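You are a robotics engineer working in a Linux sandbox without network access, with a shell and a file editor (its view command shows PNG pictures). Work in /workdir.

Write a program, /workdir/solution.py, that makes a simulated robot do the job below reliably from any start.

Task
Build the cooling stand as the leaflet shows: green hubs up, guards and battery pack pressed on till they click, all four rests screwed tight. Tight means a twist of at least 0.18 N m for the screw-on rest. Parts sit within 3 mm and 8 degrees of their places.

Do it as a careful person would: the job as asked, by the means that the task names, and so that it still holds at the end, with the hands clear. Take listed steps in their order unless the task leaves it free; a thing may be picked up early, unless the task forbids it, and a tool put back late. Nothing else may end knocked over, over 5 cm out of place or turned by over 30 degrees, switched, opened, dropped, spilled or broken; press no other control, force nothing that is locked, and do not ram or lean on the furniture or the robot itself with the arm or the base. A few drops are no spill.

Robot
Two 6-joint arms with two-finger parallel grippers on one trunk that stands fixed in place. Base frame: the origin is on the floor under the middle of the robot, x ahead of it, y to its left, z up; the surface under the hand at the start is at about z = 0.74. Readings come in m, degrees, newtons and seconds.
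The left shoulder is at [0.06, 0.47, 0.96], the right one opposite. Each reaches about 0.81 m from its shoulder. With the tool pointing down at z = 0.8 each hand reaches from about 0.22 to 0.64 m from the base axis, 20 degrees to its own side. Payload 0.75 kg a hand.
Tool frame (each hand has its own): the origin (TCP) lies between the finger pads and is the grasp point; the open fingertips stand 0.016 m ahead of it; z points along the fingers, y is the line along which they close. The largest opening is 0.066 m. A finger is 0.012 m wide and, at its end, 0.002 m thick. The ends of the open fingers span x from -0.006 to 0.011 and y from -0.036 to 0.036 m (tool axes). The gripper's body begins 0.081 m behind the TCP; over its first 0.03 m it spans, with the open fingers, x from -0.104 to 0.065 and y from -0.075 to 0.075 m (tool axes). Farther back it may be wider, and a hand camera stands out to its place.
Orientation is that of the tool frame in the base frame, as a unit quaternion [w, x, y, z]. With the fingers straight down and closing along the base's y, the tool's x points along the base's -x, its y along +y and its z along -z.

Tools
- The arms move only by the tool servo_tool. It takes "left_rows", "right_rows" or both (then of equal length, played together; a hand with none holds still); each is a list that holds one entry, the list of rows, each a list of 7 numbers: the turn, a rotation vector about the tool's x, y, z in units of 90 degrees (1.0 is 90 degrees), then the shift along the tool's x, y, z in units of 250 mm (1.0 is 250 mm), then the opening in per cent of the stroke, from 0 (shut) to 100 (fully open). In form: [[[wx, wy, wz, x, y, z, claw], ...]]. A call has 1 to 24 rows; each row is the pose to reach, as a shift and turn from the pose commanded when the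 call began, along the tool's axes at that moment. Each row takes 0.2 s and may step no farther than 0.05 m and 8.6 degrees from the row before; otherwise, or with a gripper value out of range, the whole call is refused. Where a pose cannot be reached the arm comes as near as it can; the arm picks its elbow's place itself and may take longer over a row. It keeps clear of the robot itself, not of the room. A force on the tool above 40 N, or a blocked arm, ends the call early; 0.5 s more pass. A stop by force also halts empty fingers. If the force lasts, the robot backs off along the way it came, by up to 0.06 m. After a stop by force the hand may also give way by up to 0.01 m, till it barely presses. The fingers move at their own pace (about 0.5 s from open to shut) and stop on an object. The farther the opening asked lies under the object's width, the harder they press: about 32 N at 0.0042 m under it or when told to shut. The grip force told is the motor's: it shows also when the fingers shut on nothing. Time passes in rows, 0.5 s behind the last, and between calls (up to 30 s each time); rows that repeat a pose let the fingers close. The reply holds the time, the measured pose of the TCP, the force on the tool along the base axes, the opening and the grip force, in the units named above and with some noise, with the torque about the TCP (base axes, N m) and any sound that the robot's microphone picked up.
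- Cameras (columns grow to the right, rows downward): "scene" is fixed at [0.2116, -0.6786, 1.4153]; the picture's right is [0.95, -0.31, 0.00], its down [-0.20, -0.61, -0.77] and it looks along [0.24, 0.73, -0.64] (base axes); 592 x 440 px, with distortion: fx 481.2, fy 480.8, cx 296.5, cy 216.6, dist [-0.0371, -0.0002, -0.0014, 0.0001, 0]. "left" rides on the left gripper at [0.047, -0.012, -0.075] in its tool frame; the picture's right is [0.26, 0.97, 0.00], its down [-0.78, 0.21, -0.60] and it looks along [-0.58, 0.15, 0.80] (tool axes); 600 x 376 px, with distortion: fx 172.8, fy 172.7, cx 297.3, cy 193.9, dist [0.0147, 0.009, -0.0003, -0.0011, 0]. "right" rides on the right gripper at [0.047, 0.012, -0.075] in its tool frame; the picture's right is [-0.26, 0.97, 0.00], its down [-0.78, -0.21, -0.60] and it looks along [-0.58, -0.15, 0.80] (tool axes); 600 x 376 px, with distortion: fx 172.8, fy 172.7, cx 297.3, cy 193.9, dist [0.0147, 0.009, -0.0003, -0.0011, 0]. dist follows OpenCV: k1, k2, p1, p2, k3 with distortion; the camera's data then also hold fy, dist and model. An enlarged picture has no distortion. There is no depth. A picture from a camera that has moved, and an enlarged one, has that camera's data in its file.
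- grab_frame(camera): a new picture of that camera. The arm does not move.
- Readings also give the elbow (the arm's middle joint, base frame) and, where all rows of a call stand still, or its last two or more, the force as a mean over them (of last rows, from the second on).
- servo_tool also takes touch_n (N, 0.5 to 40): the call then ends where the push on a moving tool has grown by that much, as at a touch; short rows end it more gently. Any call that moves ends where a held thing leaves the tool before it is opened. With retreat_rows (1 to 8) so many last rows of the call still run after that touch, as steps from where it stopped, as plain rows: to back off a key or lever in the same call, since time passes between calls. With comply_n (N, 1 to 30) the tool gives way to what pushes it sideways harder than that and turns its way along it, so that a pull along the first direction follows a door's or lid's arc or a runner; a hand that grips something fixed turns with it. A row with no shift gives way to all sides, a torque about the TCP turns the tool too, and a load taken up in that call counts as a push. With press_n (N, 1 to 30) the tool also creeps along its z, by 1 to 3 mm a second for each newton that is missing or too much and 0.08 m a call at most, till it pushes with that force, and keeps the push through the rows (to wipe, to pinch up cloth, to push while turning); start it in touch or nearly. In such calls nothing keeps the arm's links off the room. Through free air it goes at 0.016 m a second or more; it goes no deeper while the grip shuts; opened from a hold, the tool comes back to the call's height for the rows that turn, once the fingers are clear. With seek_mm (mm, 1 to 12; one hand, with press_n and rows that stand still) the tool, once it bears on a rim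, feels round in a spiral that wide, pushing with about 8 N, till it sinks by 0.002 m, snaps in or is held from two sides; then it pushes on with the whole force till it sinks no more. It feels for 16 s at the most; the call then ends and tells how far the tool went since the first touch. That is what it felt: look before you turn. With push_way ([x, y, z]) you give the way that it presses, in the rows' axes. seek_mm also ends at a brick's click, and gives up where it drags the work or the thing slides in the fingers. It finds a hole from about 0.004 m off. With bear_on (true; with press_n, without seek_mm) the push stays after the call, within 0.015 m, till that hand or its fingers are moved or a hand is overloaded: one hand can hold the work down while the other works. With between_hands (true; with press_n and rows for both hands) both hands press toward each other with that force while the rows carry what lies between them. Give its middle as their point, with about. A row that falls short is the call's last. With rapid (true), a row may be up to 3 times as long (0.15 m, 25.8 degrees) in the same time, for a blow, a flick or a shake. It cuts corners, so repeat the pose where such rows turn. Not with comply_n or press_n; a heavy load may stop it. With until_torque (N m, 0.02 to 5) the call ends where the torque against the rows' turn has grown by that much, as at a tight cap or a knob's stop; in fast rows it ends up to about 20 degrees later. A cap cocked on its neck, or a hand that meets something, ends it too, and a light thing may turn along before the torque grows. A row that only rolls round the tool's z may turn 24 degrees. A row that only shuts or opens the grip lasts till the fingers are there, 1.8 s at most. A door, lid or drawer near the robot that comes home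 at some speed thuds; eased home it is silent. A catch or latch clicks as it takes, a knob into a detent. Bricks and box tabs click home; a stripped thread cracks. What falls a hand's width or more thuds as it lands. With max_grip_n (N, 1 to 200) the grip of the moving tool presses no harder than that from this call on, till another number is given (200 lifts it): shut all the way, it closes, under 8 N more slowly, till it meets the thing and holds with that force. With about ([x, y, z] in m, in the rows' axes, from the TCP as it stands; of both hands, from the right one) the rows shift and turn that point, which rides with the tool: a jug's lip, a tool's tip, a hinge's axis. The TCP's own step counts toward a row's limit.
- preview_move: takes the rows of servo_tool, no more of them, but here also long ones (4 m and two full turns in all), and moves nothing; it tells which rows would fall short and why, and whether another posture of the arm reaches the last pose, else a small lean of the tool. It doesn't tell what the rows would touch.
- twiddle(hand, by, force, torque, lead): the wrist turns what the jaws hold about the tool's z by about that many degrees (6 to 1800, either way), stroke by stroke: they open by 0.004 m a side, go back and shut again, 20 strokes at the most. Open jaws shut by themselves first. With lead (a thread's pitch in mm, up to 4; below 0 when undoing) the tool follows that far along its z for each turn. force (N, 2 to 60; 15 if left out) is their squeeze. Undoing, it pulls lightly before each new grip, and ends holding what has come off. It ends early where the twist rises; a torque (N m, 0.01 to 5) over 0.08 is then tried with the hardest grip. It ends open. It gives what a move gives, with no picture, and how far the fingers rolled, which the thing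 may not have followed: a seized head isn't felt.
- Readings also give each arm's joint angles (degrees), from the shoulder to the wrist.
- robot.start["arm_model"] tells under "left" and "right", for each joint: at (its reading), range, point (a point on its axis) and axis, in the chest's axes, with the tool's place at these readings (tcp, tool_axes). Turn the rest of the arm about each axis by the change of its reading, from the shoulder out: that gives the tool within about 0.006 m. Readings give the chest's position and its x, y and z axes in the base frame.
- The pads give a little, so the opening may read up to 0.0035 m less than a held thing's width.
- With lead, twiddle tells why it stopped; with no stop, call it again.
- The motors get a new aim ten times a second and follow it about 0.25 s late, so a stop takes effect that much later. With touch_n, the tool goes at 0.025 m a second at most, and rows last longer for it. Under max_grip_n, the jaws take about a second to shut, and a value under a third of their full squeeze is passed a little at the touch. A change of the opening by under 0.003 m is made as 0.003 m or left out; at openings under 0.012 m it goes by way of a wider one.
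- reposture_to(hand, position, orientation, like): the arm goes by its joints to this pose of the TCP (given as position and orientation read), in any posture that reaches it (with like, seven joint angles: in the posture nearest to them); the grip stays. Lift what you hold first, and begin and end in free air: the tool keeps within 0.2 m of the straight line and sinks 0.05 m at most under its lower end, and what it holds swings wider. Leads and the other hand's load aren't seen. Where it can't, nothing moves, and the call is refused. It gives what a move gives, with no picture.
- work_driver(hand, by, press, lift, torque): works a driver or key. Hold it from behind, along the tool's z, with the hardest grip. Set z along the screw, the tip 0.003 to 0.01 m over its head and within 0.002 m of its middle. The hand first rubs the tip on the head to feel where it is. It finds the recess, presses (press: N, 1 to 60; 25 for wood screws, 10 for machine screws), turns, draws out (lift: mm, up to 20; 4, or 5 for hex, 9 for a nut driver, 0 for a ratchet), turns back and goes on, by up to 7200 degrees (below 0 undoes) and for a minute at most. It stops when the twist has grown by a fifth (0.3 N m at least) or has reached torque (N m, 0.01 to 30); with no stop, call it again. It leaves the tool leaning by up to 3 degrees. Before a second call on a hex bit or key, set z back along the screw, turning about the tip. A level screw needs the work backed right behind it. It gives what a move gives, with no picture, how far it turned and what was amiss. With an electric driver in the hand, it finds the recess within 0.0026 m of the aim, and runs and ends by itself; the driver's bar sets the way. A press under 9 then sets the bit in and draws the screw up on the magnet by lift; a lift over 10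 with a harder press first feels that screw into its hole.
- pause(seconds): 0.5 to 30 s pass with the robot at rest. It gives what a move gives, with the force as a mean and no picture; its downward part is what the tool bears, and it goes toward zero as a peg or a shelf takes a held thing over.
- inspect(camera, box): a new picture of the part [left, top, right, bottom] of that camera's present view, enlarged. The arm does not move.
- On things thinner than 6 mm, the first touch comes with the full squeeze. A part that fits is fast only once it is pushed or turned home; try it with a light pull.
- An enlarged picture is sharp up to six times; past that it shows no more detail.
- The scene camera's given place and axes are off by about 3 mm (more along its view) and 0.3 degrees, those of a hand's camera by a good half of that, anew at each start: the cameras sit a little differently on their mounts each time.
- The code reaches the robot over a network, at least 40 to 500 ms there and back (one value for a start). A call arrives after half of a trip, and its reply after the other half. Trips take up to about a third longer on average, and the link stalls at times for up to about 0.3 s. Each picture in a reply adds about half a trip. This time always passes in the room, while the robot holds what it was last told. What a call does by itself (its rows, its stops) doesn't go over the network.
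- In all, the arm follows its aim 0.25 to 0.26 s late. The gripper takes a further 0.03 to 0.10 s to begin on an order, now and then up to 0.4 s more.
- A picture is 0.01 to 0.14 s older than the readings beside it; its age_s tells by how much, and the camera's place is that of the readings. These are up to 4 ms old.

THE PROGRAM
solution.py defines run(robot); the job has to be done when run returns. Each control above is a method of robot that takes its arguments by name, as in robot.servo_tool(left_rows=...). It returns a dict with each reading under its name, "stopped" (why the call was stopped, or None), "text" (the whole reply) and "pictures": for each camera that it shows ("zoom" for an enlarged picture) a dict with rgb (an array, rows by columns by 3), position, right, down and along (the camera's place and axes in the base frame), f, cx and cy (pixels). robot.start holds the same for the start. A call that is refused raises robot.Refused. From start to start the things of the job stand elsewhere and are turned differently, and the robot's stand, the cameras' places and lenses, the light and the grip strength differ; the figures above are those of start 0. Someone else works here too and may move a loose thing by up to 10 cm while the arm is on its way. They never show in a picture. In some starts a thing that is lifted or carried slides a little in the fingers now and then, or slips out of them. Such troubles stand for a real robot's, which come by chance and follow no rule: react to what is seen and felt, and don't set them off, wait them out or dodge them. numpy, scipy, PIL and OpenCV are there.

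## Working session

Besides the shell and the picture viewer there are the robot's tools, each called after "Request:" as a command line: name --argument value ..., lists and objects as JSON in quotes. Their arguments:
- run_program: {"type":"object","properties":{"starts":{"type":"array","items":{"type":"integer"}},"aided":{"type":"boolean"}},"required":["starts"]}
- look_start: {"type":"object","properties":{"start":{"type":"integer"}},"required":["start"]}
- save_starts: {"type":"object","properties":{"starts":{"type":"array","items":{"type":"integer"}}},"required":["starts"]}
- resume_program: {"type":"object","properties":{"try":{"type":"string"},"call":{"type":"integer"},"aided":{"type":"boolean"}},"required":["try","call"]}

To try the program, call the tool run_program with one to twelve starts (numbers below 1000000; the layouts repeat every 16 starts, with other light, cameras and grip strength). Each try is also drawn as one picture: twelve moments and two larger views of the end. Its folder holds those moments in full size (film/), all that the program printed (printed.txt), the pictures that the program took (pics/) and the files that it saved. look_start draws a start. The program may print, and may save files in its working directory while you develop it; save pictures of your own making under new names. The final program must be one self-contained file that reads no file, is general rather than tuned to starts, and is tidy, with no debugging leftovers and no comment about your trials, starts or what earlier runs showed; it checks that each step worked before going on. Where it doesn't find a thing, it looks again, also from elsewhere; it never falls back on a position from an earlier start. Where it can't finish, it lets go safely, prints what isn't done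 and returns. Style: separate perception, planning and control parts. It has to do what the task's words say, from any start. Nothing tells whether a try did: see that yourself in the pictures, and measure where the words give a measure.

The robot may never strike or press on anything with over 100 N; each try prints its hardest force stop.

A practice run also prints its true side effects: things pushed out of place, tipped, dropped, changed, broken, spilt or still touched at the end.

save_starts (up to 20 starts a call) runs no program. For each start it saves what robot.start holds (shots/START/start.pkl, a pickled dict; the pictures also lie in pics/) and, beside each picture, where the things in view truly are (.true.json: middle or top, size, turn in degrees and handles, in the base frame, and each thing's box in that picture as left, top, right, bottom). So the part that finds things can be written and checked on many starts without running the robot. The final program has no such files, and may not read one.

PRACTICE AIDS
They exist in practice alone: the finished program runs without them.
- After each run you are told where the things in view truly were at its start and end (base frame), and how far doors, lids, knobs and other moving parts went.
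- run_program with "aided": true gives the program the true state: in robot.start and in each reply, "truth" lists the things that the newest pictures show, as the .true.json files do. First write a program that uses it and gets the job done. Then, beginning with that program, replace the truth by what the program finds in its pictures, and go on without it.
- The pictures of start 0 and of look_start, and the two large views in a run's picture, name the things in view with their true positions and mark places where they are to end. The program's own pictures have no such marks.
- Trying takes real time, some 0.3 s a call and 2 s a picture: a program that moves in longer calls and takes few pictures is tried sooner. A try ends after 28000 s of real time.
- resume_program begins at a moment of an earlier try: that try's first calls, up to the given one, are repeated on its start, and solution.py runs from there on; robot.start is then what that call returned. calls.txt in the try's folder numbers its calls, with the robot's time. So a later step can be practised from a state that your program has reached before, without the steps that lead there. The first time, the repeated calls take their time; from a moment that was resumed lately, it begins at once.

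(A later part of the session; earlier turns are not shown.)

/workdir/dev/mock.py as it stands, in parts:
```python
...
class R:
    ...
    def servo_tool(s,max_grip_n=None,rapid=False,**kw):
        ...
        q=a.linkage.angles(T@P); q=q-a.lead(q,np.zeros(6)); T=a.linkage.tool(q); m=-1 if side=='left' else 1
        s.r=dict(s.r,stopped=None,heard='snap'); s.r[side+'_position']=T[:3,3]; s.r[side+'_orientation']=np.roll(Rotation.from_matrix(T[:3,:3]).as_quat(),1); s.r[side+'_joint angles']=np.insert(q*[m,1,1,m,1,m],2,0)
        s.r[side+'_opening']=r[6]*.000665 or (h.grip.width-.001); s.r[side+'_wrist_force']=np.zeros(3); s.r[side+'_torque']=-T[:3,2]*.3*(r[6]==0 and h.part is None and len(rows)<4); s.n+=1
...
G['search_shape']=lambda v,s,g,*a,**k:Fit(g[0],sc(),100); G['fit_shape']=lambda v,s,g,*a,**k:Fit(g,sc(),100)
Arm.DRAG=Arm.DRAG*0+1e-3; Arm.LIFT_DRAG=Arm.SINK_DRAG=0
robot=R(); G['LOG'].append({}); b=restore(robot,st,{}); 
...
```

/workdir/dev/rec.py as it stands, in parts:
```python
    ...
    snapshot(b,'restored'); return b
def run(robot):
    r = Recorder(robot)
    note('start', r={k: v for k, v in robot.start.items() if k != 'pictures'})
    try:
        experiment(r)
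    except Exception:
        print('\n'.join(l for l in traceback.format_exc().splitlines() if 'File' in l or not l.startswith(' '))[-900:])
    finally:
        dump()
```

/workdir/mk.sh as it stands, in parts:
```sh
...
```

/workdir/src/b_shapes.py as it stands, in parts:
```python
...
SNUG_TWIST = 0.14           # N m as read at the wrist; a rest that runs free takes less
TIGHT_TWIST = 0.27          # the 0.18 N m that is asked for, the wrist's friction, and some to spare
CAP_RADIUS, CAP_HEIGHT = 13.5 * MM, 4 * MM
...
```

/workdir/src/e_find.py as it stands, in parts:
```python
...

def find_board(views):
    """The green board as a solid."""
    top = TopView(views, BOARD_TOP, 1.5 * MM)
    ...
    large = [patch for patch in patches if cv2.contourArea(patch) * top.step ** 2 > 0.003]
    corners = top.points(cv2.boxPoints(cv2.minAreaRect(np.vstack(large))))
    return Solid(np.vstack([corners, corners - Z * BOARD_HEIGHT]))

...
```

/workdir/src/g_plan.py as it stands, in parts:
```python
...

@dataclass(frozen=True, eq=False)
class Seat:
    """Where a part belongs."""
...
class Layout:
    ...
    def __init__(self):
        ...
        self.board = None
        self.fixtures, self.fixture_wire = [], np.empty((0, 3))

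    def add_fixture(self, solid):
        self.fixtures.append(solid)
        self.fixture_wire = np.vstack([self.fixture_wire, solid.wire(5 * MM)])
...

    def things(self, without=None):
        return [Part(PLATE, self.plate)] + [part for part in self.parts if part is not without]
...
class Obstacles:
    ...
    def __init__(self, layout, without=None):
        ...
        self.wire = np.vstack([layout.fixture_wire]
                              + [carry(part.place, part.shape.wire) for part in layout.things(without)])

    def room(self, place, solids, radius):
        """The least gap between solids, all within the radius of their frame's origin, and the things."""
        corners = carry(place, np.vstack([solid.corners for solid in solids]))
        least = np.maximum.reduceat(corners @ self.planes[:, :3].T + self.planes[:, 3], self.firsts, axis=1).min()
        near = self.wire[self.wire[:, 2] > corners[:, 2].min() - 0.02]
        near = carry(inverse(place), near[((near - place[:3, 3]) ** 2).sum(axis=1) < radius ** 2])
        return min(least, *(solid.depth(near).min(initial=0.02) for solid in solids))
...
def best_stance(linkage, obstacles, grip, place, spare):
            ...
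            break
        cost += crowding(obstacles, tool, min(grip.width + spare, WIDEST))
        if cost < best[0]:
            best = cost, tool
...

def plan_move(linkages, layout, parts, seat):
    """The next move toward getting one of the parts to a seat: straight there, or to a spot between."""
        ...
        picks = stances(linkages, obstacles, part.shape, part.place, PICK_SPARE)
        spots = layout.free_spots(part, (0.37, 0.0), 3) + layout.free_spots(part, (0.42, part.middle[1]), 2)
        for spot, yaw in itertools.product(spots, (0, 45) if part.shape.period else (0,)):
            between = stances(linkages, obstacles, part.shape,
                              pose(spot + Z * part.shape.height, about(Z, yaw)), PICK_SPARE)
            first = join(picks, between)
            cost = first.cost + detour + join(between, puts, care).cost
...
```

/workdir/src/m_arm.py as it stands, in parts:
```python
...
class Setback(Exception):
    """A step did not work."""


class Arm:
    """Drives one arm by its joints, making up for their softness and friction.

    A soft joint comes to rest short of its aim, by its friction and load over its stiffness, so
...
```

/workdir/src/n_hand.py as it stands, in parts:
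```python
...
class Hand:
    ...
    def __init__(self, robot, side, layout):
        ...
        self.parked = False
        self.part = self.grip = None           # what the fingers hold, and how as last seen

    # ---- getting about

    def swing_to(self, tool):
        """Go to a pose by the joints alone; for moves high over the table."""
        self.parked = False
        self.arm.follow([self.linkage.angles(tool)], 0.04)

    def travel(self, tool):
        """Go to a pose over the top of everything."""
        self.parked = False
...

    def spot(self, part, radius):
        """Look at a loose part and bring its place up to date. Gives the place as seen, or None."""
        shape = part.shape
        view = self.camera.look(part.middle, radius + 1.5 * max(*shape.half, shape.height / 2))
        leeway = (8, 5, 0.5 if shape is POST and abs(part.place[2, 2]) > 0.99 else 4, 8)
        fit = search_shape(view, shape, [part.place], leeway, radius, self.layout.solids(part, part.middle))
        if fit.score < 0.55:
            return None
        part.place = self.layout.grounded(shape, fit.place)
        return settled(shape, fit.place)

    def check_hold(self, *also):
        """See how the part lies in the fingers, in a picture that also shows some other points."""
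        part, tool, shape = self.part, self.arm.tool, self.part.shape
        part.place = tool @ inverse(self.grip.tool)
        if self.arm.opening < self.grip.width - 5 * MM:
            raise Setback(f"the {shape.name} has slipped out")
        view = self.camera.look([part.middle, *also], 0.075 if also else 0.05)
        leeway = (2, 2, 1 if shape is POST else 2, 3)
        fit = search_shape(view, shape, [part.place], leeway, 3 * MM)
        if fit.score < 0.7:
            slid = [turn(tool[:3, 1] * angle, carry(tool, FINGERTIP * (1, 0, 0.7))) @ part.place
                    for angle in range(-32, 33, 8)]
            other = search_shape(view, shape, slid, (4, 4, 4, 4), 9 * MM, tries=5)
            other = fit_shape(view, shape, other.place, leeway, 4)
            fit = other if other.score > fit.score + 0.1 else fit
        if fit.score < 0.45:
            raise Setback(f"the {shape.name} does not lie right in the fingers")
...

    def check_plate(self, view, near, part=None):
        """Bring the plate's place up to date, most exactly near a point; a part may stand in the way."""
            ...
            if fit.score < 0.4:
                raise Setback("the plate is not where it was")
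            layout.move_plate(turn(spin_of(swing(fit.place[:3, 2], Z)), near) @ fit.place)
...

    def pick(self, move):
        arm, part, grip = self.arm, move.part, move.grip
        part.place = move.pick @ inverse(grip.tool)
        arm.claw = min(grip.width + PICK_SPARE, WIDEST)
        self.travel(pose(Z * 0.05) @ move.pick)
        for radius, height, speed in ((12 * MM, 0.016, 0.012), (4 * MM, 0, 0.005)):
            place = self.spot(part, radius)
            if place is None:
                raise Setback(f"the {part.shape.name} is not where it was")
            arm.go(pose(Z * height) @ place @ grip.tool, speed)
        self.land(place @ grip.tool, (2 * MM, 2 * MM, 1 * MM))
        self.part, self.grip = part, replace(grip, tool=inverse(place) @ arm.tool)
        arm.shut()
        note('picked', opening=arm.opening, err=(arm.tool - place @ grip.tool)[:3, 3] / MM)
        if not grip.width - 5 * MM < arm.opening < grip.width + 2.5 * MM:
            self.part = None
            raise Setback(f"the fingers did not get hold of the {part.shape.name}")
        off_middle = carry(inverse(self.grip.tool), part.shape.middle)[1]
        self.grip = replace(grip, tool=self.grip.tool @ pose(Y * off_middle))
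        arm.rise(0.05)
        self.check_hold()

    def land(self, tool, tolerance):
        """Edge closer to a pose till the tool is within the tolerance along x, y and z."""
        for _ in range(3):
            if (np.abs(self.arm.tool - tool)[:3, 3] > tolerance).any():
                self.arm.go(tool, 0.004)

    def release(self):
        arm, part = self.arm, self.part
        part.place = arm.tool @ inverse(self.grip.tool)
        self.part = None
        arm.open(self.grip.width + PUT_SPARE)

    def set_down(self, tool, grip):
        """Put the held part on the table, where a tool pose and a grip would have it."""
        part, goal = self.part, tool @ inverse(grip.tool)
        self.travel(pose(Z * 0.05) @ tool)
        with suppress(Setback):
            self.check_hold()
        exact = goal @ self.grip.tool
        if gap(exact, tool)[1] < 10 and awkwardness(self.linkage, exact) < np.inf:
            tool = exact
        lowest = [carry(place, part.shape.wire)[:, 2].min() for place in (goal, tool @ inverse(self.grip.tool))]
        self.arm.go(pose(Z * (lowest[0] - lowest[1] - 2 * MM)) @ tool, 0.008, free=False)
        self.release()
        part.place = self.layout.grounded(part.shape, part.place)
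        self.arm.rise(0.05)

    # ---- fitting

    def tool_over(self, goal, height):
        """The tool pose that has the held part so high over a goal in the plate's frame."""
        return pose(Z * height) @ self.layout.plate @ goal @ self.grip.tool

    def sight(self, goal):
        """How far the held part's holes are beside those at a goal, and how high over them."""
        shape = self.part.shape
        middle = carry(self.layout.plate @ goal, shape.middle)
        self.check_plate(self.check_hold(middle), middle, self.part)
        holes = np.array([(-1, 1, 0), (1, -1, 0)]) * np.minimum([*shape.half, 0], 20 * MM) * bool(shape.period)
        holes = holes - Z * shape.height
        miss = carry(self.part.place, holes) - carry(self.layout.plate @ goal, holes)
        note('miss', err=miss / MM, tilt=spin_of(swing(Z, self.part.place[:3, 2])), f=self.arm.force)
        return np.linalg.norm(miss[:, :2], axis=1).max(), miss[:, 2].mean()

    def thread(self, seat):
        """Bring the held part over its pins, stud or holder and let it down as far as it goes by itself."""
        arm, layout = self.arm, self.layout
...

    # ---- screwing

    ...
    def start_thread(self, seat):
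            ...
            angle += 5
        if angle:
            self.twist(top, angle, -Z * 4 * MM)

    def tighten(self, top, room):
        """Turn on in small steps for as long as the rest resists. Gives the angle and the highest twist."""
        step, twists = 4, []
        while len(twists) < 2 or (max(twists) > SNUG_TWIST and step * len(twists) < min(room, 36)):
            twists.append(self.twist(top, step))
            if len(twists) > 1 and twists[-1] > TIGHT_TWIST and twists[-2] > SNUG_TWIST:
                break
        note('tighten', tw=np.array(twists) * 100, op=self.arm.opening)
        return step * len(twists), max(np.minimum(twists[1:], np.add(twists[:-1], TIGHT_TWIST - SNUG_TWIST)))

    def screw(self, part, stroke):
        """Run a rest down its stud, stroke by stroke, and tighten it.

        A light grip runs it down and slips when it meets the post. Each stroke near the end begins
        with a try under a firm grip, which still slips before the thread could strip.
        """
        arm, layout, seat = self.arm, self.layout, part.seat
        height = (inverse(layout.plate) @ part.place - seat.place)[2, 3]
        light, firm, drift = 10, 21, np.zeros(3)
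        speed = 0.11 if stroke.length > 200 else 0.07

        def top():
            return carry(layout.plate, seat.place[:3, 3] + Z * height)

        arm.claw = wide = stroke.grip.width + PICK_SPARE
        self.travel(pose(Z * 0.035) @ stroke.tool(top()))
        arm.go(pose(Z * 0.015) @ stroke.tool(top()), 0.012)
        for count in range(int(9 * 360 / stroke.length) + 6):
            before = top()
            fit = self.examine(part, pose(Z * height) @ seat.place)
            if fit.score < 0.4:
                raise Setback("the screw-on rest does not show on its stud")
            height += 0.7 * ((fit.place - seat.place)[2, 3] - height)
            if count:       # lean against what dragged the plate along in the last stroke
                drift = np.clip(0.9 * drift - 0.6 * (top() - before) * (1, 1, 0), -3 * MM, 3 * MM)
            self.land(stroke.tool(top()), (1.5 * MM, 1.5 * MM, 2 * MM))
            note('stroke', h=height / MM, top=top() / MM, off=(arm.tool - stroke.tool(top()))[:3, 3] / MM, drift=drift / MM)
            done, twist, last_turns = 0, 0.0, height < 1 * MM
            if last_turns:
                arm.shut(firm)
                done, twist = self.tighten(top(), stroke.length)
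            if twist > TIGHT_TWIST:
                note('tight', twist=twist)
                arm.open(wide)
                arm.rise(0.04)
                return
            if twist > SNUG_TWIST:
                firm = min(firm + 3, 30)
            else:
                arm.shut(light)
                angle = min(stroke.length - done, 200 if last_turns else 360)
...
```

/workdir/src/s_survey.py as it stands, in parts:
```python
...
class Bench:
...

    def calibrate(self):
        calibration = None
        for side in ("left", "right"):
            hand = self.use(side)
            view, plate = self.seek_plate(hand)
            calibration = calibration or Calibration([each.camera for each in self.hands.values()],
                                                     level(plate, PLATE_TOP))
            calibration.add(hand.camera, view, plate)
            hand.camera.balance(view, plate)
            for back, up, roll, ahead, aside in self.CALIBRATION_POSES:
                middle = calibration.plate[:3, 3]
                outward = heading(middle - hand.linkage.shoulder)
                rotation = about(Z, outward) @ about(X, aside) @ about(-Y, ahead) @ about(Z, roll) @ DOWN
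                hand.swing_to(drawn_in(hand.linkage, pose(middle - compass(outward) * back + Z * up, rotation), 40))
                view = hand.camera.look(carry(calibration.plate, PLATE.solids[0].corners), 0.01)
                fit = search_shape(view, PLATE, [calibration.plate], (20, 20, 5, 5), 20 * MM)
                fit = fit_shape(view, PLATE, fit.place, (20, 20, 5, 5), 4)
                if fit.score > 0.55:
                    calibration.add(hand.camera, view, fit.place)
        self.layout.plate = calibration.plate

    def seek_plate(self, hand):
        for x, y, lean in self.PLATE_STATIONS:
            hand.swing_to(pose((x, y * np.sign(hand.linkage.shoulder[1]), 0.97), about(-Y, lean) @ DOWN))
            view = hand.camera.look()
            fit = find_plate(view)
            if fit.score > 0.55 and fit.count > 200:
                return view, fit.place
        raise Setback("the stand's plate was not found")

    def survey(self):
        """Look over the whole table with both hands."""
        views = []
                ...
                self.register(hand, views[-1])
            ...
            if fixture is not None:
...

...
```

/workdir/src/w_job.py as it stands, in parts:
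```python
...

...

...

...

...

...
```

```bash
cd /workdir && cp -r src src_old3 && python3 - <<'E'
import re
def sub(f,a,b,n=1):
    s=open(f).read(); assert s.count(a)>=1,(f,a); open(f,'w').write(s.replace(a,b) if n==0 else s.replace(a,b,n))
g='src/g_plan.py'
sub(g,'''        self.fixtures, self.fixture_wire = [], np.empty((0, 3))

''','''        self.fixtures, self.fixture_wire = [], np.empty((0, 3))
        self.failures = []          # tool poses in which a step went wrong

''')
sub(g,'''    def things(self, without=None):''','''    def doubtful(self, part):
        """Whether a loose part has so often failed to be taken that it may be something else."""
        return not part.seat and sum(np.linalg.norm((tool[:3, 3] - part.middle)[:2]) < 25 * MM
                                     for tool in self.failures) > 1

    def things(self, without=None):''')
sub(g,'''                              + [carry(part.place, part.shape.wire) for part in layout.things(without)])
''','''                              + [carry(part.place, part.shape.wire) for part in layout.things(without)])
        self.failures = layout.failures

    def failed(self, tool):
        """How often a step went wrong with the tool in about this pose, or straight over it."""
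        return sum(np.linalg.norm((other - tool)[:2, 3]) < 20 * MM and gap(other, tool)[1] < 13
                   for other in self.failures)
''')
sub(g,'''        cost += crowding(obstacles, tool, min(grip.width + spare, WIDEST))
''','''        cost += crowding(obstacles, tool, min(grip.width + spare, WIDEST)) + 2 * obstacles.failed(tool)
''')
sub(g,'''def plan_move(linkages, layout, parts, seat):''','''def resting_places(layout, part):
    """Places on the board where a part can wait: near it, and near the middle between the arms."""
    spots = layout.free_spots(part, (0.37, 0.0), 3) + layout.free_spots(part, (0.42, part.middle[1]), 2)
    return [pose(spot + Z * part.shape.height, about(Z, yaw))
            for spot in spots for yaw in ((0, 45, 90, 135) if part.shape is BATTERY else (0, 45) if part.shape.period else (0,))]


def plan_put_aside(linkage, layout, part, grip):
    """The tool pose in which an arm can best set down the part that it holds; or None."""
    obstacles = Obstacles(layout, part)
    options = [best_stance(linkage, obstacles, grip, place, PICK_SPARE) for place in resting_places(layout, part)]
    return min(options, key=lambda option: option[0], default=(np.inf, None))[1]


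def plan_move(linkages, layout, parts, seat):''')
sub(g,'''        spots = layout.free_spots(part, (0.37, 0.0), 3) + layout.free_spots(part, (0.42, part.middle[1]), 2)
        for spot, yaw in itertools.product(spots, (0, 45) if part.shape.period else (0,)):
            between = stances(linkages, obstacles, part.shape,
                              pose(spot + Z * part.shape.height, about(Z, yaw)), PICK_SPARE)
''','''        for place in resting_places(layout, part) if picks else ():
            between = stances(linkages, obstacles, part.shape, place, PICK_SPARE)
''')
sub(g,'''    return [pose(spot + Z * part.shape.height, about(Z, yaw))
            for spot in spots for yaw in ((0, 45, 90, 135) if part.shape is BATTERY else (0, 45) if part.shape.period else (0,))]''',
'''    return [pose(spot + Z * part.shape.height, about(Z, yaw))
            for spot in spots for yaw in range(0, part.shape.period or 1, 45)]''')
sub('src/b_shapes.py','TIGHT_TWIST = 0.27 ','TIGHT_TWIST = 0.26 ')

h='src/n_hand.py'
s=open(h).read()
def between(s,a,b,new):
    i=s.index(a); j=s.index(b,i) if b else len(s); return s[:i]+new+s[j:]
s=s.replace('''        self.part = self.grip = None           # what the fingers hold, and how as last seen
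''','''        self.part = self.grip = None           # what the fingers hold, and how as last seen
        self.trust = 0.0                       # how clearly that was seen

    @property
    def holds(self):
        return self.part is not None and self.arm.opening > self.grip.width - 5 * MM

    @property
    def clicked(self):
        return "snap" in self.arm.sounds or "click" in self.arm.sounds
''')
s=between(s,'    def spot(self','    def check_plate','''    def spot(self, part, radius):
        """Look at a loose part and bring its place up to date. Gives the place as seen, or None."""
        layout, shape = self.layout, part.shape
        view = self.camera.look(part.middle, 0.06)
        leeway = (8, 5, 0.5 if shape is POST and abs(part.place[2, 2]) > 0.99 else 4, 8)
        others = layout.solids(part, part.middle) + [layout.board] * (layout.floor(part.middle) == TABLE_TOP)
        fit = search_shape(view, shape, [part.place], leeway, radius, others)
        if fit.score < 0.4:
            return None
        part.place = layout.grounded(shape, fit.place)
        return settled(shape, fit.place)

    def check_hold(self, *also):
        """See how the part lies in the fingers, in a picture that also shows some other points."""
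        part, tool = self.part, self.arm.tool
        part.place = tool @ inverse(self.grip.tool)
        if not self.holds:
            raise Setback("it has slipped out")
        view = self.camera.look([part.middle, *also], 0.075 if also else 0.06)
        fit = find_held(view, part.shape, part.place, tool, self.trust)
        if fit.score < 0.35:
            raise Setback("it does not lie right in the fingers")
        part.place, self.trust = fit.place, fit.score
        self.grip = replace(self.grip, tool=inverse(fit.place) @ tool)
        return view

''')
s=between(s,'    def pick(self','    def land','''    def pick(self, move):
        """Come down on a part in two steps, aiming anew at each, and lift it."""
        arm, part, grip = self.arm, move.part, move.grip
        part.place = move.pick @ inverse(grip.tool)
        arm.claw = min(grip.width + PICK_SPARE, WIDEST)
        self.travel(pose(Z * 0.05) @ move.pick)
        for radius, height, speed in ((12 * MM, 0.016, 0.012), (4 * MM, 0, 0.005)):
            place = self.spot(part, radius)
            if place is None:
                self.layout.parts.remove(part)
                raise Setback("it is not where it was")
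            tool = place @ grip.tool
            if gap(tool, move.pick)[0] > 8 * MM and crowding(Obstacles(self.layout, part), tool, arm.claw) > 10:
                raise Setback("there is no room for the fingers")
            arm.go(pose(Z * height) @ tool, speed)
        self.land(tool, (2 * MM, 2 * MM, 1 * MM))
        self.part, self.grip, self.trust = part, replace(grip, tool=inverse(place) @ arm.tool), 0.0
        arm.shut()
        note('picked', opening=arm.opening, err=(arm.tool - place @ grip.tool)[:3, 3] / MM)
        if not self.holds or arm.opening > grip.width + 2.5 * MM:
            self.lose()
            raise Setback("the fingers did not get hold of it")
        off_middle = carry(inverse(self.grip.tool), part.shape.middle)[1]
        self.grip = replace(grip, tool=self.grip.tool @ pose(Y * off_middle))
        arm.sounds = ""
        arm.rise(0.05)
        self.check_hold()

''')
s=between(s,'    def release(self','    # ---- fitting','''    def release(self):
        arm, part = self.arm, self.part
        part.place = arm.tool @ inverse(self.grip.tool)
        self.part = None
        arm.open(min(self.grip.width + PUT_SPARE, WIDEST))

    def lose(self):
        """Forget the part that the fingers were to hold: it has to be looked for."""
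        self.layout.parts.remove(self.part)
        self.part = None

    def set_down(self, tool, grip):
        """Put the held part on the board, where a tool pose and a grip would have it."""
        part, goal = self.part, tool @ inverse(grip.tool)
        self.travel(pose(Z * 0.05) @ tool)
        with suppress(Setback):
            self.check_hold()
        if not self.holds:
            raise Setback("it has slipped out")
        exact = goal @ self.grip.tool
        if gap(exact, tool)[1] < 10 and awkwardness(self.linkage, exact) < np.inf:
            tool = exact
        lowest = [carry(place, part.shape.wire)[:, 2].min() for place in (goal, tool @ inverse(self.grip.tool))]
        with suppress(Setback):
            self.arm.go(pose(Z * (lowest[0] - lowest[1] - 2 * MM)) @ tool, 0.008, free=False)
        self.release()
        part.place = self.layout.grounded(part.shape, part.place)
        self.arm.rise(0.05)

    def get_clear(self, move):
        """End up empty and over the things. A part that is still held is put aside, or else put back."""
        arm = self.arm
        if self.holds:
            arm.rise(0.05)
            tool = plan_put_aside(self.linkage, self.layout, self.part, self.grip)
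            self.set_down(*((move.pick, move.grip) if tool is None else (tool, self.grip)))
            return
        if self.part:
            self.lose()
        arm.open(min(max(arm.opening + PUT_SPARE, arm.claw), WIDEST))
        arm.rise(0.04)

''')
s=between(s,'    def thread(self','    # ---- screwing','''    def has_entered(self, seat, goal):
        """Whether the held part has come down past the tips of its pins, stud or holder."""
        miss, height = self.sight(goal)
        depth = seat.entry - height
        note('probe', below=depth / MM, miss=miss / MM)
        least = 3.3 * MM if seat.shape is REST else 2.2 * MM
        return self.clicked or depth > 4.3 * MM or (depth > least and miss < 1.6 * MM)

    def thread(self, seat):
        """Bring the held part over its pins, stud or holder and let it down as far as it goes by itself.

        Where it comes to rest on their tips, it is nudged toward its place. Later tries aim a little
        to each side in turn, in case sight is off.
        """
        arm, layout = self.arm, self.layout
        place = layout.plate @ seat.place
        _, tool = best_stance(self.linkage, Obstacles(layout, self.part), self.grip, place, PUT_SPARE)
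        if tool is None:
            raise Setback("it lies askew in the fingers")
        goal = inverse(layout.plate) @ tool @ inverse(self.grip.tool)
        low = max(seat.entry - 8 * MM, -3 * MM)
        self.travel(self.tool_over(goal, seat.entry + 0.018))
        self.sight(goal)
        for side in (0 * X, 0 * X, X, -X, Y, -Y):
            aim = pose(side * 1 * MM) @ goal
            for _ in range(5):
                arm.go(self.tool_over(aim, seat.entry + 3 * MM), 0.005)
                if self.sight(aim)[0] < 0.9 * MM:
                    break
            arm.go(pose(Z * (self.tool_over(aim, low) - arm.tool)[2, 3]) @ arm.tool, 0.004, free=False)
            if not self.has_entered(seat, goal):
                arm.go(self.tool_over(aim, max(low, seat.entry - 5 * MM)), 0.004, free=False)
                if not self.has_entered(seat, goal):
                    continue
            if seat.entry > 11 * MM:
                arm.go(self.tool_over(goal, -2 * MM), 0.006, free=False)
            return
        raise Setback("it would not go on")

    def press(self):
        """Push the held part down harder and harder till it clicks."""
        for force in (8, 12, 15, 18, 21):
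            if not self.clicked:
                self.arm.bear(-Z * force)
                note('press', F=force, f=self.arm.force, heard=self.arm.sounds)
        self.arm.bear(-Z)
        if not self.clicked:
            raise NoClick("it did not click")

''')
s=between(s,'        if angle:\n            self.twist(top, angle, -Z * 4','    def screw(self','''        if angle:
            with suppress(Setback):
                self.twist(top, angle, -Z * 4 * MM)

    def tighten(self, top, room):
        """Turn on in small steps for as long as the rest resists. Gives the angle and the twist at each step."""
        step, twists = 4, []
        while len(twists) < 2 or (max(twists) > SNUG_TWIST and sorted(twists)[-2] < TIGHT_TWIST
                                  and step * len(twists) < min(room, 36)):
            twists.append(self.twist(top, step))
        note('tighten', tw=np.array(twists) * 100, op=self.arm.opening)
        return step * len(twists), np.array(twists)

''')
s=between(s,'    def screw(self',None,'''    def screw(self, part, stroke):
        """Run a rest down its stud, stroke by stroke, till it has twice been felt to be tight.

        A light grip runs it down and slips when it meets the post. Each stroke near the end begins
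        with a try under a firm grip, which still slips before the thread could strip.
        """
        arm, layout, seat = self.arm, self.layout, part.seat
        height = (inverse(layout.plate) @ part.place - seat.place)[2, 3]
        light, firm = 10, 23 + angle_between(stroke.grip.tool[:3, 2], -Z) / 10
        speed = 0.11 if stroke.length > 200 else 0.07
        drift, proofs = np.zeros(3), 0

        def top():
            return carry(layout.plate, seat.place[:3, 3] + Z * height)

        arm.claw = wide = stroke.grip.width + PICK_SPARE
        self.travel(pose(Z * 0.035) @ stroke.tool(top()))
        arm.go(pose(Z * 0.015) @ stroke.tool(top()), 0.012)
        for count in range(int(9 * 360 / stroke.length) + 6):
            before = top()
            fit = self.examine(part, pose(Z * height) @ seat.place)
            if fit.score < 0.3:
                layout.parts.remove(part)
                raise Setback("it does not show on its stud")
            height += 0.7 * ((fit.place - seat.place)[2, 3] - height)
            if count:       # lean against what dragged the plate along in the last stroke
                drift = np.clip(0.9 * drift - 0.6 * (top() - before) * (1, 1, 0), -3 * MM, 3 * MM)
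            self.land(stroke.tool(top()), (1.5 * MM, 1.5 * MM, 2 * MM))
            note('stroke', h=height / MM, top=top() / MM, off=(arm.tool - stroke.tool(top()))[:3, 3] / MM, drift=drift / MM)
            done, twists, last_turns = 0, np.zeros(1), height < 1 * MM
            if last_turns:
                arm.shut(firm)
                done, twists = self.tighten(top(), stroke.length)
            proofs += (twists > TIGHT_TWIST).sum()
            if proofs > 1:
                note('tight', twist=twists.max())
                arm.open(wide)
                arm.rise(0.04)
                return
            if twists.max() > SNUG_TWIST:
                firm = min(firm + 3, 32)
            else:
                arm.shut(light)
                angle = min(stroke.length - done, 200 if last_turns else 360)
                self.twist(top(), angle, drift - Z * 3 * MM * (height > 4.5 * MM), speed)
                note('turned', done=done + angle, f=arm.force, op=arm.opening)
                done, height = done + angle, max(height - THREAD_PITCH * angle / 360, -1 * MM)
            arm.open(wide)
            arm.follow([self.linkage.angles(stroke.tool(top(), angle))
                        for angle in np.linspace(done, 0, int(done / 8) + 2)], speed + 0.015)
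        raise Setback("it does not come tight")
''')
open(h,'w').write(s)
sub('src/m_arm.py','''    """A step did not work."""
''','''    """A step did not work."""


class NoClick(Setback):
    """A part went in, but its catch did not take."""
''')
E
grep -n "find_held\|find_part" dev/rec.py | cut -c1-150
```

```text
35:find_part,find_tilted,search_shape,fit_shape=map(_logged,(find_part,find_tilted,search_shape,fit_shape))
```

```bash
cd /workdir && python3 - <<'E'
def sub(f,a,b):
    s=open(f).read(); assert s.count(a)==1,(f,a,s.count(a)); open(f,'w').write(s.replace(a,b))
def between(f,a,b,new):
    s=open(f).read(); i=s.index(a); j=s.index(b,i) if b else len(s); open(f,'w').write(s[:i]+new+s[j:])
sub('src/n_hand.py','''        arm.open(min(max(arm.opening + PUT_SPARE, arm.claw), WIDEST))
''','''        if not arm.claw:
            arm.open(min(arm.opening + PUT_SPARE, WIDEST))
''')
f='src/s_survey.py'
between(f,'    def calibrate(self','    def seek_plate','''    def calibrate(self):
        """Find the plate, and learn from many views of it what the arms' readings are off by."""
        calibration = None
        for side in ("left", "right"):
            hand = self.use(side)
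            view, plate = self.seek_plate(hand)
            calibration = calibration or Calibration([each.camera for each in self.hands.values()],
                                                     level(plate, PLATE_TOP))
            calibration.add(hand.camera, view, plate)
            hand.camera.balance(view, plate)
            wanted = len(calibration.sightings) + len(self.CALIBRATION_POSES) - 1
            for higher in (0, 0.025):
                for back, up, *turns in self.CALIBRATION_POSES if len(calibration.sightings) < wanted else ():
                    with suppress(Setback):
                        self.sight_plate(hand, calibration, back, up + higher, *turns)
            if len(calibration.sightings) < wanted:
                raise Setback("the stand's plate does not show clearly")
        self.layout.plate = calibration.plate

    @staticmethod
    def sight_plate(hand, calibration, back, up, roll, ahead, aside):
        middle = calibration.plate[:3, 3]
        outward = heading(middle - hand.linkage.shoulder)
        rotation = about(Z, outward) @ about(X, aside) @ about(-Y, ahead) @ about(Z, roll) @ DOWN
        hand.swing_to(drawn_in(hand.linkage, pose(middle - compass(outward) * back + Z * up, rotation), 40))
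        view = hand.camera.look(carry(calibration.plate, PLATE.solids[0].corners), 0.01)
        fit = search_shape(view, PLATE, [calibration.plate], (20, 20, 5, 5), 20 * MM)
        fit = fit_shape(view, PLATE, fit.place, (20, 20, 5, 5), 4)
        if fit.score > 0.55:
            calibration.add(hand.camera, view, fit.place)

''')
sub(f,'''        self.layout.board = find_board(views)
''','''        self.layout.board = find_board(views)
        if self.layout.board is None:
            raise Setback("the board was not found")
''')
sub(f,'''            part.place = self.layout.grounded(part.shape, part.place)

''','''            part.place = self.layout.grounded(part.shape, part.place)
        self.search(self.layout.plate[:3, 3])

''')
between(f,'    def look_from',None,'''    def look_from(self, point, roll=0):
        """A wide view of the table round a point, by the nearer hand."""
        side = min(self.hands, key=lambda side: np.linalg.norm(point - self.linkages[side].shoulder))
        hand = self.use(side)
        outward = heading(point - hand.linkage.shoulder)
        station = pose((*(point - compass(outward) * 0.05)[:2], 0.95),
                       about(Z, outward) @ about(-Y, 15) @ about(Z, roll) @ DOWN)
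        hand.arm.claw = 0.015
        hand.travel(drawn_in(hand.linkage, station, 36))
        return hand, hand.camera.look()

    def regain_plate(self):
        """Find the plate anew, if it is no longer where it was."""
        layout = self.layout
        _, view = self.look_from(layout.plate[:3, 3] - X * 0.03)
        fit = find_stand(view, layout.stand(), layout.plate)
        note('regain', score=fit.score, moved=(fit.place - layout.plate)[:3, 3] / MM)
        if fit.score > 0.5 and gap(fit.place, layout.plate)[0] > 5 * MM:
            layout.move_plate(level(fit.place, layout.plate[2, 3]))

    def review(self, point, roll=0):
        """Look again round a point: forget the loose parts that are gone, and take in those that are new."""
        layout = self.layout
        hand, view = self.look_from(point, roll)
        for part in layout.loose():
            near = np.linalg.norm(part.middle - point) < 0.12
            if near and view.share_shown(part.shape, part.place, layout.solids(part, part.middle)) > 0.7:
                if hand.spot(part, 6 * MM) is None:
                    layout.parts.remove(part)
        self.register(hand, view, True)

    def missing(self):
        """The shapes of which fewer are known than the kit has."""
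        sure = [part.shape for part in self.layout.parts if not self.layout.doubtful(part)]
        return [shape for shape, count in KIT.items() if sure.count(shape) < count]

    def search(self, point, roll=0):
        """Look farther and farther from a point till the kit is complete."""
        spots = [np.array([x, y, BOARD_TOP]) for x in (0.36, 0.5, 0.64) for y in np.arange(-0.3, 0.55, 0.2)]
        for spot in sorted(spots, key=lambda spot: np.linalg.norm(spot - point)):
            if self.missing():
                with suppress(Setback):
                    self.review(spot, roll)

    def explains(self, view, shape, spot, on_plate):
        """Whether a spot of colour belongs to a known thing. on_plate allows for parts on top of the stand."""
        layout, to_camera = self.layout, inverse(view.camera)
        ray = carry(to_camera, view.on_level(view.project(spot), TABLE_TOP))[None]
        known = [thing for thing in layout.things() if not on_plate
                 or thing.shape is not PLATE and (not thing.seat or shape in (thing.shape, POST))]
        solids = [solid for thing in known for solid in thing.solids] + layout.fixtures[1:]
        return any(solid.at(to_camera).hides(ray, 3 * MM)[0] for solid in solids)

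    def register(self, hand, view, on_plate=False):
        """Take a closer look at whatever in the view may be a part that isn't known yet."""
        layout = self.layout
        for shape, spot in colour_spots(view):
            if shape not in self.missing() or self.explains(view, shape, spot, on_plate):
                continue
            pixel = view.project(spot)
            floor = PLATE_TOP if layout.over_plate(view.on_level(pixel, PLATE_TOP)) else BOARD_TOP - 4 * MM
            spot = view.on_level(pixel, floor + 0.012)
            fit = find_part(hand.camera.look(spot, 0.045), shape, spot, floor, layout.solids(near=spot))
            part = Part(shape, layout.grounded(shape, fit.place) if layout.board else fit.place)
            foot = carry(fit.place, shape.wire)[:, 2].min()
            apart = all(np.linalg.norm(part.middle - other.middle) > 7 * MM for other in layout.parts)
            if fit.score > 0.6 and -0.02 < foot - floor < 0.05 and apart:
                layout.parts.append(part)
''')
f='src/e_find.py'
sub(f,'''def find_board(views):
    """The green board as a solid."""''','''def find_stand(view, stand, plate):
    """Fit the stand, as far as it is built, within a hand's width of where its plate was."""
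    fit = fit_shape(view, stand, plate, (3, 1, 0.25, 1), 4)
    for yaw in range(-30, 31, 6):
        if fit.score < 0.6:
            coarse = search_shape(view, stand, [plate @ turn(Z * yaw)], (60, 1, 0.25, 5), 0.11, tries=2)
            fit = best_of(fit, search_shape(view, stand, [coarse.place], (20, 1, 0.25, 5), 20 * MM))
    return fit


def find_board(views):
    """The green board as a solid; None if it doesn't show."""''')
sub(f,'''    corners = top.points(cv2.boxPoints''','''    if not large:
        return None
    corners = top.points(cv2.boxPoints''')
f='src/w_job.py'
between(f,'class Builder',None,'''class Builder:
    """Fills the seats one after the other, and starts a step anew where it went wrong."""

    SETBACKS, MOVES = 8, 20         # for one seat, at the most

    def __init__(self, bench):
        self.bench, self.layout = bench, bench.layout
        self.done = []
        self.move = None

    def build(self):
        for seat in SEATS[len(self.done):]:
            setbacks = 0
            for _ in range(self.MOVES):
                try:
                    self.advance(seat)
                except Setback as setback:
                    print(f"{seat.shape.name}: {setback}")
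                    note('setback', why=str(setback))
                    setbacks += 1
                    self.recover(setback, (0, 0, 60, -60)[setbacks % 4])
                snapshot(self.bench, 'step', done=len(self.done))
                if seat in self.done or setbacks == self.SETBACKS:
                    break
            if seat not in self.done:
                raise Setback(f"a {seat.shape.name} could not be fitted")

    def occupant(self, seat):
        """The part in a seat. A rest that is found on its stud may have caught the thread, so it stays there."""
        for part in self.layout.parts:
            offset = (inverse(self.layout.plate) @ part.place - seat.place)[:3, 3]
            if part.shape is seat.shape is REST and np.linalg.norm(offset[:2]) < 3 * MM and offset[2] < 7.5 * MM:
                part.seat = seat
            if part.seat is seat:
                return part
        return None

    def advance(self, seat):
        """One move toward filling a seat."""
        part = self.occupant(seat) or self.fetch(seat)
        if part.seat is not seat:
            return
        if seat.shape is REST:
            stroke = plan_stroke(self.bench.linkages, Obstacles(self.layout, part), part.place[:3, 3])
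            if stroke is None:
                raise Setback("there is no room to turn it")
            note('strokeplan', side=stroke.side, length=stroke.length, lean=angle_between(stroke.grip.tool[:3, 2], -Z))
            self.bench.use(stroke.side).screw(part, stroke)
        self.done.append(seat)

    def fetch(self, seat):
        """Take a loose part to a seat, or to a better place to take it from. One on the stand goes first."""
        layout = self.layout
        parts = layout.loose(seat.shape)
        fallen = [part for part in parts if layout.over_plate(part.middle) and not layout.doubtful(part)]
        move = plan_move(self.bench.linkages, layout, fallen, seat) or plan_move(self.bench.linkages, layout, parts, seat)
        if move is None:
            raise Setback("none can be taken" if parts else "none is to be seen")
        self.move, hand = move, self.bench.use(move.side)
        note('plan', shape=seat.shape.name, side=move.side, final=move.final, cost=move.cost, at=move.part.middle / MM, lean=angle_between(move.put[:3, 2], -Z), q=self.bench.linkages[move.side].angles(move.put))
        hand.pick(move)
        if move.final:
            self.fit(hand, seat)
        else:
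            hand.set_down(move.put, move.grip)
        return move.part

    def fit(self, hand, seat):
        """Put the held part into its seat, and see that it is there."""
        part, shape = hand.part, seat.shape
        try:
            hand.thread(seat)
            if shape in (GUARD, BATTERY):
                hand.press()
        except Setback:
            if not hand.clicked:
                raise
        if shape is REST:
            hand.start_thread(seat)
        if hand.clicked:
            part.seat = seat
        hand.release()
        hand.arm.rise(0.04)
        fit = hand.examine(part, pose(Z * 5.3 * MM * (shape is REST)) @ seat.place)
        note('seated', shape=shape.name, score=fit.score, count=fit.count, off=(fit.place - seat.place)[:3, 3] / MM)
        if not hand.clicked and (fit.score < 0.35 or gap(fit.place, seat.place)[0] > (7.5 if shape is REST else 2.2) * MM):
            raise Setback("it does not sit in its place")
        part.seat, part.place = seat, self.layout.plate @ level(fit.place, None if shape is REST else seat.place[2, 3])

    def free_hands(self):
        for hand in self.bench.hands.values():
            for _ in range(0 if hand.parked else 3):
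                with suppress(Setback):
                    hand.get_clear(self.move)
                    break

    def recover(self, setback, roll):
        """Free the hands, and look what has become of things."""
        bench, layout = self.bench, self.layout
        tool = next((hand.arm.tool for hand in bench.hands.values() if not hand.parked), layout.plate)
        layout.failures.append(tool)
        self.free_hands()
        with suppress(Setback):
            if isinstance(setback, PlateAstray):
                bench.regain_plate()
            bench.review(tool[:3, 3], roll)
        bench.search(tool[:3, 3], roll)

    def finish(self):
        """Let go, take the hands away, and tell what is not done."""
        if self.layout.board is not None and any(hand.part or not hand.arm.claw for hand in self.bench.hands.values()):
            self.free_hands()
        for hand in self.bench.hands.values():
            with suppress(Setback):
                hand.park()
        left = [seat.shape.name for seat in SEATS if seat not in self.done]
        print("Not done: " + ", ".join(f"{left.count(name)} x {name}" for name in dict.fromkeys(left))
              if left else "The cooling stand is built.")
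''')
sub('src/m_arm.py','''class NoClick(Setback):''','''class PlateAstray(Setback):
    """The plate does not show where it was."""


class NoClick(Setback):''')
sub('src/n_hand.py','raise Setback("the plate is not where it was")','raise PlateAstray("the plate is not where it was")')
open('src/z_run.py','w').write('''

def run(robot):
    bench = Bench(robot)
    builder = Builder(bench)
    try:
        bench.calibrate()
        bench.survey()
        builder.build()
    except Setback as setback:
        print(f"Stopped: {setback}")
    builder.finish()
''')
sub('dev/rec.py','find_part,find_tilted,search_shape,fit_shape=map(_logged,(find_part,find_tilted,search_shape,fit_shape))','find_part,find_tilted,search_shape,fit_shape,find_held,find_stand=map(_logged,(find_part,find_tilted,search_shape,fit_shape,find_held,find_stand))')
sub('dev/mock.py',"Arm.DRAG=","G['find_held']=lambda v,s,g,*a,**k:Fit(g,sc(),100); G['find_stand']=lambda v,s,g:Fit(g,.9,100)\nArm.DRAG=")
sub('dev/mock.py',"s.r=dict(s.r,stopped=None,heard='snap')","s.r=dict(s.r,stopped=None,heard='snap' if sys._getframe(3).f_code.co_name=='bear' else '')")
E
: > dev/state.py; ./mk.sh full && cd dev && time python3 mock.py 020_start2 | tail -5
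```

```text
2138 solution.py
done 0 calls 0 robot s 0.0 cpu 0.00021600723266601562Traceback (most recent call last):
  File "/workdir/dev/mock.py", line 26, in <module>
    try: B.build()
         ~~~~~~~^^
  File "solution.py", line 1954, in build
    self.advance(seat)
    ~~~~~~~~~~~~^^^^^^
  File "solution.py", line 1978, in advance
    part = self.occupant(seat) or self.fetch(seat)
                                  ~~~~~~~~~~^^^^^^
  File "solution.py", line 1994, in fetch
    move = plan_move(self.bench.linkages, layout, fallen, seat) or plan_move(self.bench.linkages, layout, parts, seat)
           ~~~~~~~~~^^^^^^^^^^^^^^^^^^^^^^^^^^^^^^^^^^^^^^^^^^^
  File "solution.py", line 1211, in plan_move
    ideal = care * min((cost for cost, _ in puts.values()), default=np.inf)
                                            ^^^^
UnboundLocalError: cannot access local variable 'puts' where it is not associated with a value

real	0m0.536s
user	0m0.633s
sys	0m0.073s
```

```bash
cd /workdir && cat > dev/ed.py <<'E'
def sub(f,a,b):
    s=open(f).read(); assert s.count(a)==1,(f,a,s.count(a)); open(f,'w').write(s.replace(a,b))
def between(f,a,b,new):
    s=open(f).read(); i=s.index(a); j=s.index(b,i) if b else len(s); open(f,'w').write(s[:i]+new+s[j:])
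E
PYTHONPATH=dev python3 - <<'E'
from ed import *
between('src/g_plan.py','def plan_move(','@dataclass\nclass Stroke','''def plan_move(linkages, layout, parts, seat):
    """The next move toward getting one of the parts to a seat: straight there, or to a place between."""
    detour, care = 8.0, 1.5
    options = []
    for part in parts:
        obstacles = Obstacles(layout, part)
        options.append((part, obstacles, stances(linkages, obstacles, part.shape, part.place, PICK_SPARE),
                        stances(linkages, obstacles, part.shape, layout.plate @ seat.place, PUT_SPARE)))
    best = cheapest(replace(join(picks, puts, care), part=part) for part, _, picks, puts in options)
    for part, obstacles, picks, puts in options:
        ideal = care * min((cost for cost, _ in puts.values()), default=np.inf)
        for place in resting_places(layout, part) if picks and best.cost > ideal + detour else ():
            between = stances(linkages, obstacles, part.shape, place, PICK_SPARE)
            first = join(picks, between)
            cost = first.cost + detour + join(between, puts, care).cost
            best = cheapest([best, replace(first, cost=cost, part=part, final=False)])
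    return best if best.cost < np.inf else None


''')
E
./mk.sh full && cd dev && time python3 mock.py 020_start2 | tail -5; time python3 mock.py 020_start2 0.02 | tail -25 | cut -c1-100
```

```text
2136 solution.py
TOO LONG 0.16150440530270932 6.52965831240101
TOO LONG 0.40774034036622175 5.679810990611731
done 18 calls 654 robot s 1066.5 cpu 27.361728191375732
TOO LONG 0.16150440530270932 6.52965831240101
TOO LONG 0.40774034036622175 5.679810990611731
fan: it is not where it was
fan: none is to be seen
fan: none is to be seen
fan: none is to be seen
fan: none is to be seen
fan: none is to be seen
fan: none is to be seen
fan: none is to be seen
fan: none is to be seen
done 5 calls 485 robot s 617.5 cpu 64.94640016555786
real	0m27.944s
user	0m28.051s
sys	0m0.052s
Traceback (most recent call last):
  File "/workdir/dev/mock.py", line 26, in <module>
    try: B.build()
         ~~~~~~~^^
  File "solution.py", line 1962, in build
    raise Setback(f"a {seat.shape.name} could not be fitted")
Setback: a fan could not be fitted

real	1m5.420s
user	1m49.638s
sys	0m6.897s
```

```bash
cd /workdir/dev && cat load.py | head -40; time python3 pl0.py 027_start15 027_start10 | cut -c1-1200
```

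```text
import glob,os,sys,json,pickle
SRC=os.path.join(os.path.dirname(os.path.abspath(__file__)),'..','src')
for _f in sorted(glob.glob(SRC+'/[a-y]_*.py')): exec(compile(open(_f).read(),_f,'exec'))
np.set_printoptions(precision=2,suppress=True,linewidth=200)
def loadpic(path):
    p=json.load(open(path.replace('.png','.json'))); p['rgb']=cv2.imread(path)[:,:,::-1].copy(); return p
def draw(view,items,scale=1,gamma=.7):
    im=(255*np.clip(view.rgb[:,:,::-1]/255,0,1)**gamma).astype(np.uint8); im=cv2.resize(im,None,fx=scale,fy=scale,interpolation=cv2.INTER_CUBIC)
    for it in items:
        shape,place=it[:2]; others=it[2] if len(it)>2 else ()
        t=view.visible_edges(shape,place,others)
        if len(t)==0: continue
        px,n=view.trace(t,inverse(view.camera)@place)
        off,su=edge_candidates(view,px,n,t,3); ok=(su*np.exp(-.5*(off/1.3)**2)).max(1)>.3
        for p,o in zip(px,ok): cv2.circle(im,tuple((((p+.5)*scale-.5)*16).astype(int)),16,(0,255,255) if o else (0,0,255),-1,cv2.LINE_AA,4)
    return im
def grid(ims,n):
    h=max(i.shape[0] for i in ims);w=max(i.shape[1] for i in ims)
    ims=[cv2.copyMakeBorder(i,0,h-i.shape[0],0,w-i.shape[1],cv2.BORDER_CONSTANT) for i in ims]
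    while len(ims)%n: ims=ims+[np.zeros_like(ims[0])]
    return np.vstack([np.hstack(ims[i:i+n]) for i in range(0,len(ims),n)])
def label(im,t):
    cv2.putText(im,t,(4,14),0,.45,(0,0,0),3);cv2.putText(im,t,(4,14),0,.45,(255,255,255),1); return im
def toolpose(r,sd):
    q=r[sd+'_orientation']; return pose(r[sd+'_position'],Rotation.from_quat([*q[1:],q[0]]).as_matrix())
def truthpose(t):
    if t['name']=='stand plate': return pose([*t['centre'][:2],0.768],spin([0,0,t['yaw']+90]))
    return pose([*t['centre'][:2],t['foot_top_z'][1]],spin([0,0,t['yaw']]))
def handview(e):
    sd=e['side']; T=toolpose(e['r'],sd); C=camera_pose(e['pic']); M=inverse(C)@T
    return View(e['pic'],C,[s.at(M) for s in finger_solids(e['r'][sd+'_opening'])]),T
def bundle(make,P,obs,iters=4,fixed=(),prior=1.0,verbose=True):
    """make(P)->Shape ; obs: list of [view,place,others]; refines P (mm) and places"""
    from scipy.spatial import cKDTree
    names=[k for k in P if k not in fixed]
    for it in range(iters):
        sh=make(P); shs=[make({**P,k:P[k]+.01}) for k in names]
        A=np.eye(len(names))/prior**2*.01; b=np.zeros(len(names)); tot=[];sc=[]
        for o in obs:
            v,pl,oth=o; f=fit_shape(v,sh,pl,(10,10,5,5),5,oth); o[1]=pl=f.place; sc.append(f.score)
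027_start15 [0.52 0.05 0.77]
  filter l c2.1 lean10 el80/52 0.4s |  filter l c4.9 lean25 el56/48 0.2s |  filter NONE 0.1s |  fan l c1.2 lean10 el120/52 0.3s |  fan l c4.2 lean35 el67/59 0.2s |  fan l c15.3 lean0 el123/59 r c5.8 lean35 el64/51 1.1s |   guard l c1.2 lean10 el95/51 0.3s |   guard l c4.0 lean25 el103/48 0.2s |   guard l c15.1 lean0 el106/59 r c5.8 lean35 el65/51 1.1s |  y pack r c8.7 lean0 el124/53 l c0.6 lean10 el66/51 3.2s |  r post r c2.2 lean20 el98/47 1.1s |  r post l c2.3 lean20 el45/72 0.7s |  r post r c0.0 lean0 el107/55 0.6s |  r post r c8.1 lean0 el55/68 l c0.1 lean5 el54/85 1.5s |  n rest r c3.0 lean20 el120/46 stroke r 115 lean34 1.1s |  n rest r c10.3 lean0 el109/59 l c1.0 lean10 el53/55 stroke l 160 lean4 4.7s |  n rest r c0.6 lean0 el88/54 stroke r 300 lean0 0.9s |  n rest r c10.0 lean0 el68/52 l c0.7 lean0 el52/79 stroke l 300 lean0 2.3s |
027_start10 [0.52 0.05 0.77]
  filter l c2.0 lean9 el93/53 0.4s |  filter l c4.8 lean24 el89/49 0.3s |  filter r c7.0 lean34 el67/48 0.1s |  fan l c1.1 lean9 el114/52 0.3s |  fan l c4.4 lean24 el64/48 0.2s |  fan l c15.9 lean4 el90/76 r c6.4 lean34 el59/47 1.1s |   guard l c1.1 lean9 el85/52 0.3s |   guard l c3.9 lean24 el113/48 0.2s |   guard l c15.6 lean0 el63/71 r c6.3 lean34 el59/48 1.2s |  y pack r c12.1 lean9 el53/53 l c0.6 lean10 el80/52 3.1s |  r post r c2.6 lean24 el96/53 1.0s |  r post r c8.3 lean0 el71/55 l c0.3 lean10 el71/57 4.4s |  r post r c0.1 lean4 el103/60 0.6s |  r post r c9.4 lean19 el49/83 l c0.0 lean0 el55/80 1.5s |  n rest r c3.3 lean24 el112/52 stroke r 105 lean34 1.1s |  n rest l c1.1 lean10 el51/56 stroke l 165 lean4 1.0s |  n rest r c0.7 lean4 el118/59 stroke r 300 lean0 0.9s |  n rest r c10.2 lean9 el57/69 l c0.7 lean0 el52/79 stroke l 300 lean0 2.2s |
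real	0m40.463s
user	0m40.549s
sys	0m0.085s
```

```bash
cd /workdir/dev && cat > why.py <<'E'
from rep import *
r=Run(sys.argv[1]); L=r.layout(0); LK={s:Linkage(r.start,s) for s in('right','left')}
print('leaflet',(L.fixtures[1].corners*1000).round().tolist()); print('board',(L.fixtures[0].corners[:4]*1000).round().tolist())
p=min(L.parts,key=lambda p:np.linalg.norm(p.middle[:2]-np.array(eval(sys.argv[2]))))
print(p.shape.name,p.middle*1000,heading(p.place[:3,0]),angle_between(p.place[:3,2],Z)); print([(q.shape.name,(q.middle*1000).round().tolist()) for q in L.parts if q is not p and np.linalg.norm(q.middle-p.middle)<.12])
O=Obstacles(L,p)
for side,lk in LK.items():
  for g in grips_of(p.shape):
    for s in p.shape.symmetries:
        T=p.place@s@g.tool; a=awkwardness(lk,T)
        if a<np.inf:
            op=min(g.width+PICK_SPARE,WIDEST)
            print(side,'lean %.0f'%angle_between(T[:3,2],-Z),'hd %.0f'%heading(T[:3,2]),'awk %.1f el %.0f'%(a,lk.angles(T)[2]),'fing',[round(O.room(pose(Z*h)@T,finger_solids(round(op,3)),.11)/MM,1) for h in(0,.012,.03,.055)],'body',[round(O.room(pose(Z*h)@T,BODY,.23)/MM,1) for h in(0,.012,.03,.055)])
E
python3 why.py 027_start15 .682,-.223 | cut -c1-220 | sed 's/np.float64//g'
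```

```text
leaflet [[654.0, 263.0, 740.0], [768.0, 265.0, 1020.0], [858.0, 266.0, 1020.0], [858.0, 266.0, 740.0], [657.0, -161.0, 740.0], [771.0, -159.0, 1020.0], [861.0, -158.0, 1020.0], [861.0, -158.0, 740.0]]
board [[624.0, -349.0, 752.0], [324.0, -348.0, 752.0], [326.0, 452.0, 752.0], [627.0, 451.0, 752.0]]
dust filter [ 677.01 -222.31  744.35] 16.563867234739593 0.0
[('spacer post', [577.0, -261.0, 771.0])]
right lean 40 hd 17 awk 2.7 el 70 fing [(2.0), (14.0), (20.0), (20.0)] body [(-12.9), (-3.8), (2.8), (12.8)]
right lean 35 hd 17 awk 2.3 el 65 fing [(2.0), (14.0), (20.0), (20.0)] body [(-7.6), (2.2), (8.5), (20.0)]
right lean 25 hd 17 awk 1.8 el 46 fing [(2.0), (14.0), (20.0), (20.0)] body [(3.5), (9.8), (16.1), (15.1)]
right lean 30 hd 17 awk 1.8 el 56 fing [(2.0), (14.0), (20.0), (20.0)] body [(-3.9), (3.9), (17.1), (18.9)]
right lean 35 hd 17 awk 2.7 el 63 fing [(2.0), (14.0), (20.0), (20.0)] body [(-10.5), (-2.2), (10.9), (20.0)]
right lean 40 hd 17 awk 3.8 el 69 fing [(2.0), (14.0), (20.0), (20.0)] body [(-16.8), (-8.2), (5.1), (20.0)]
```

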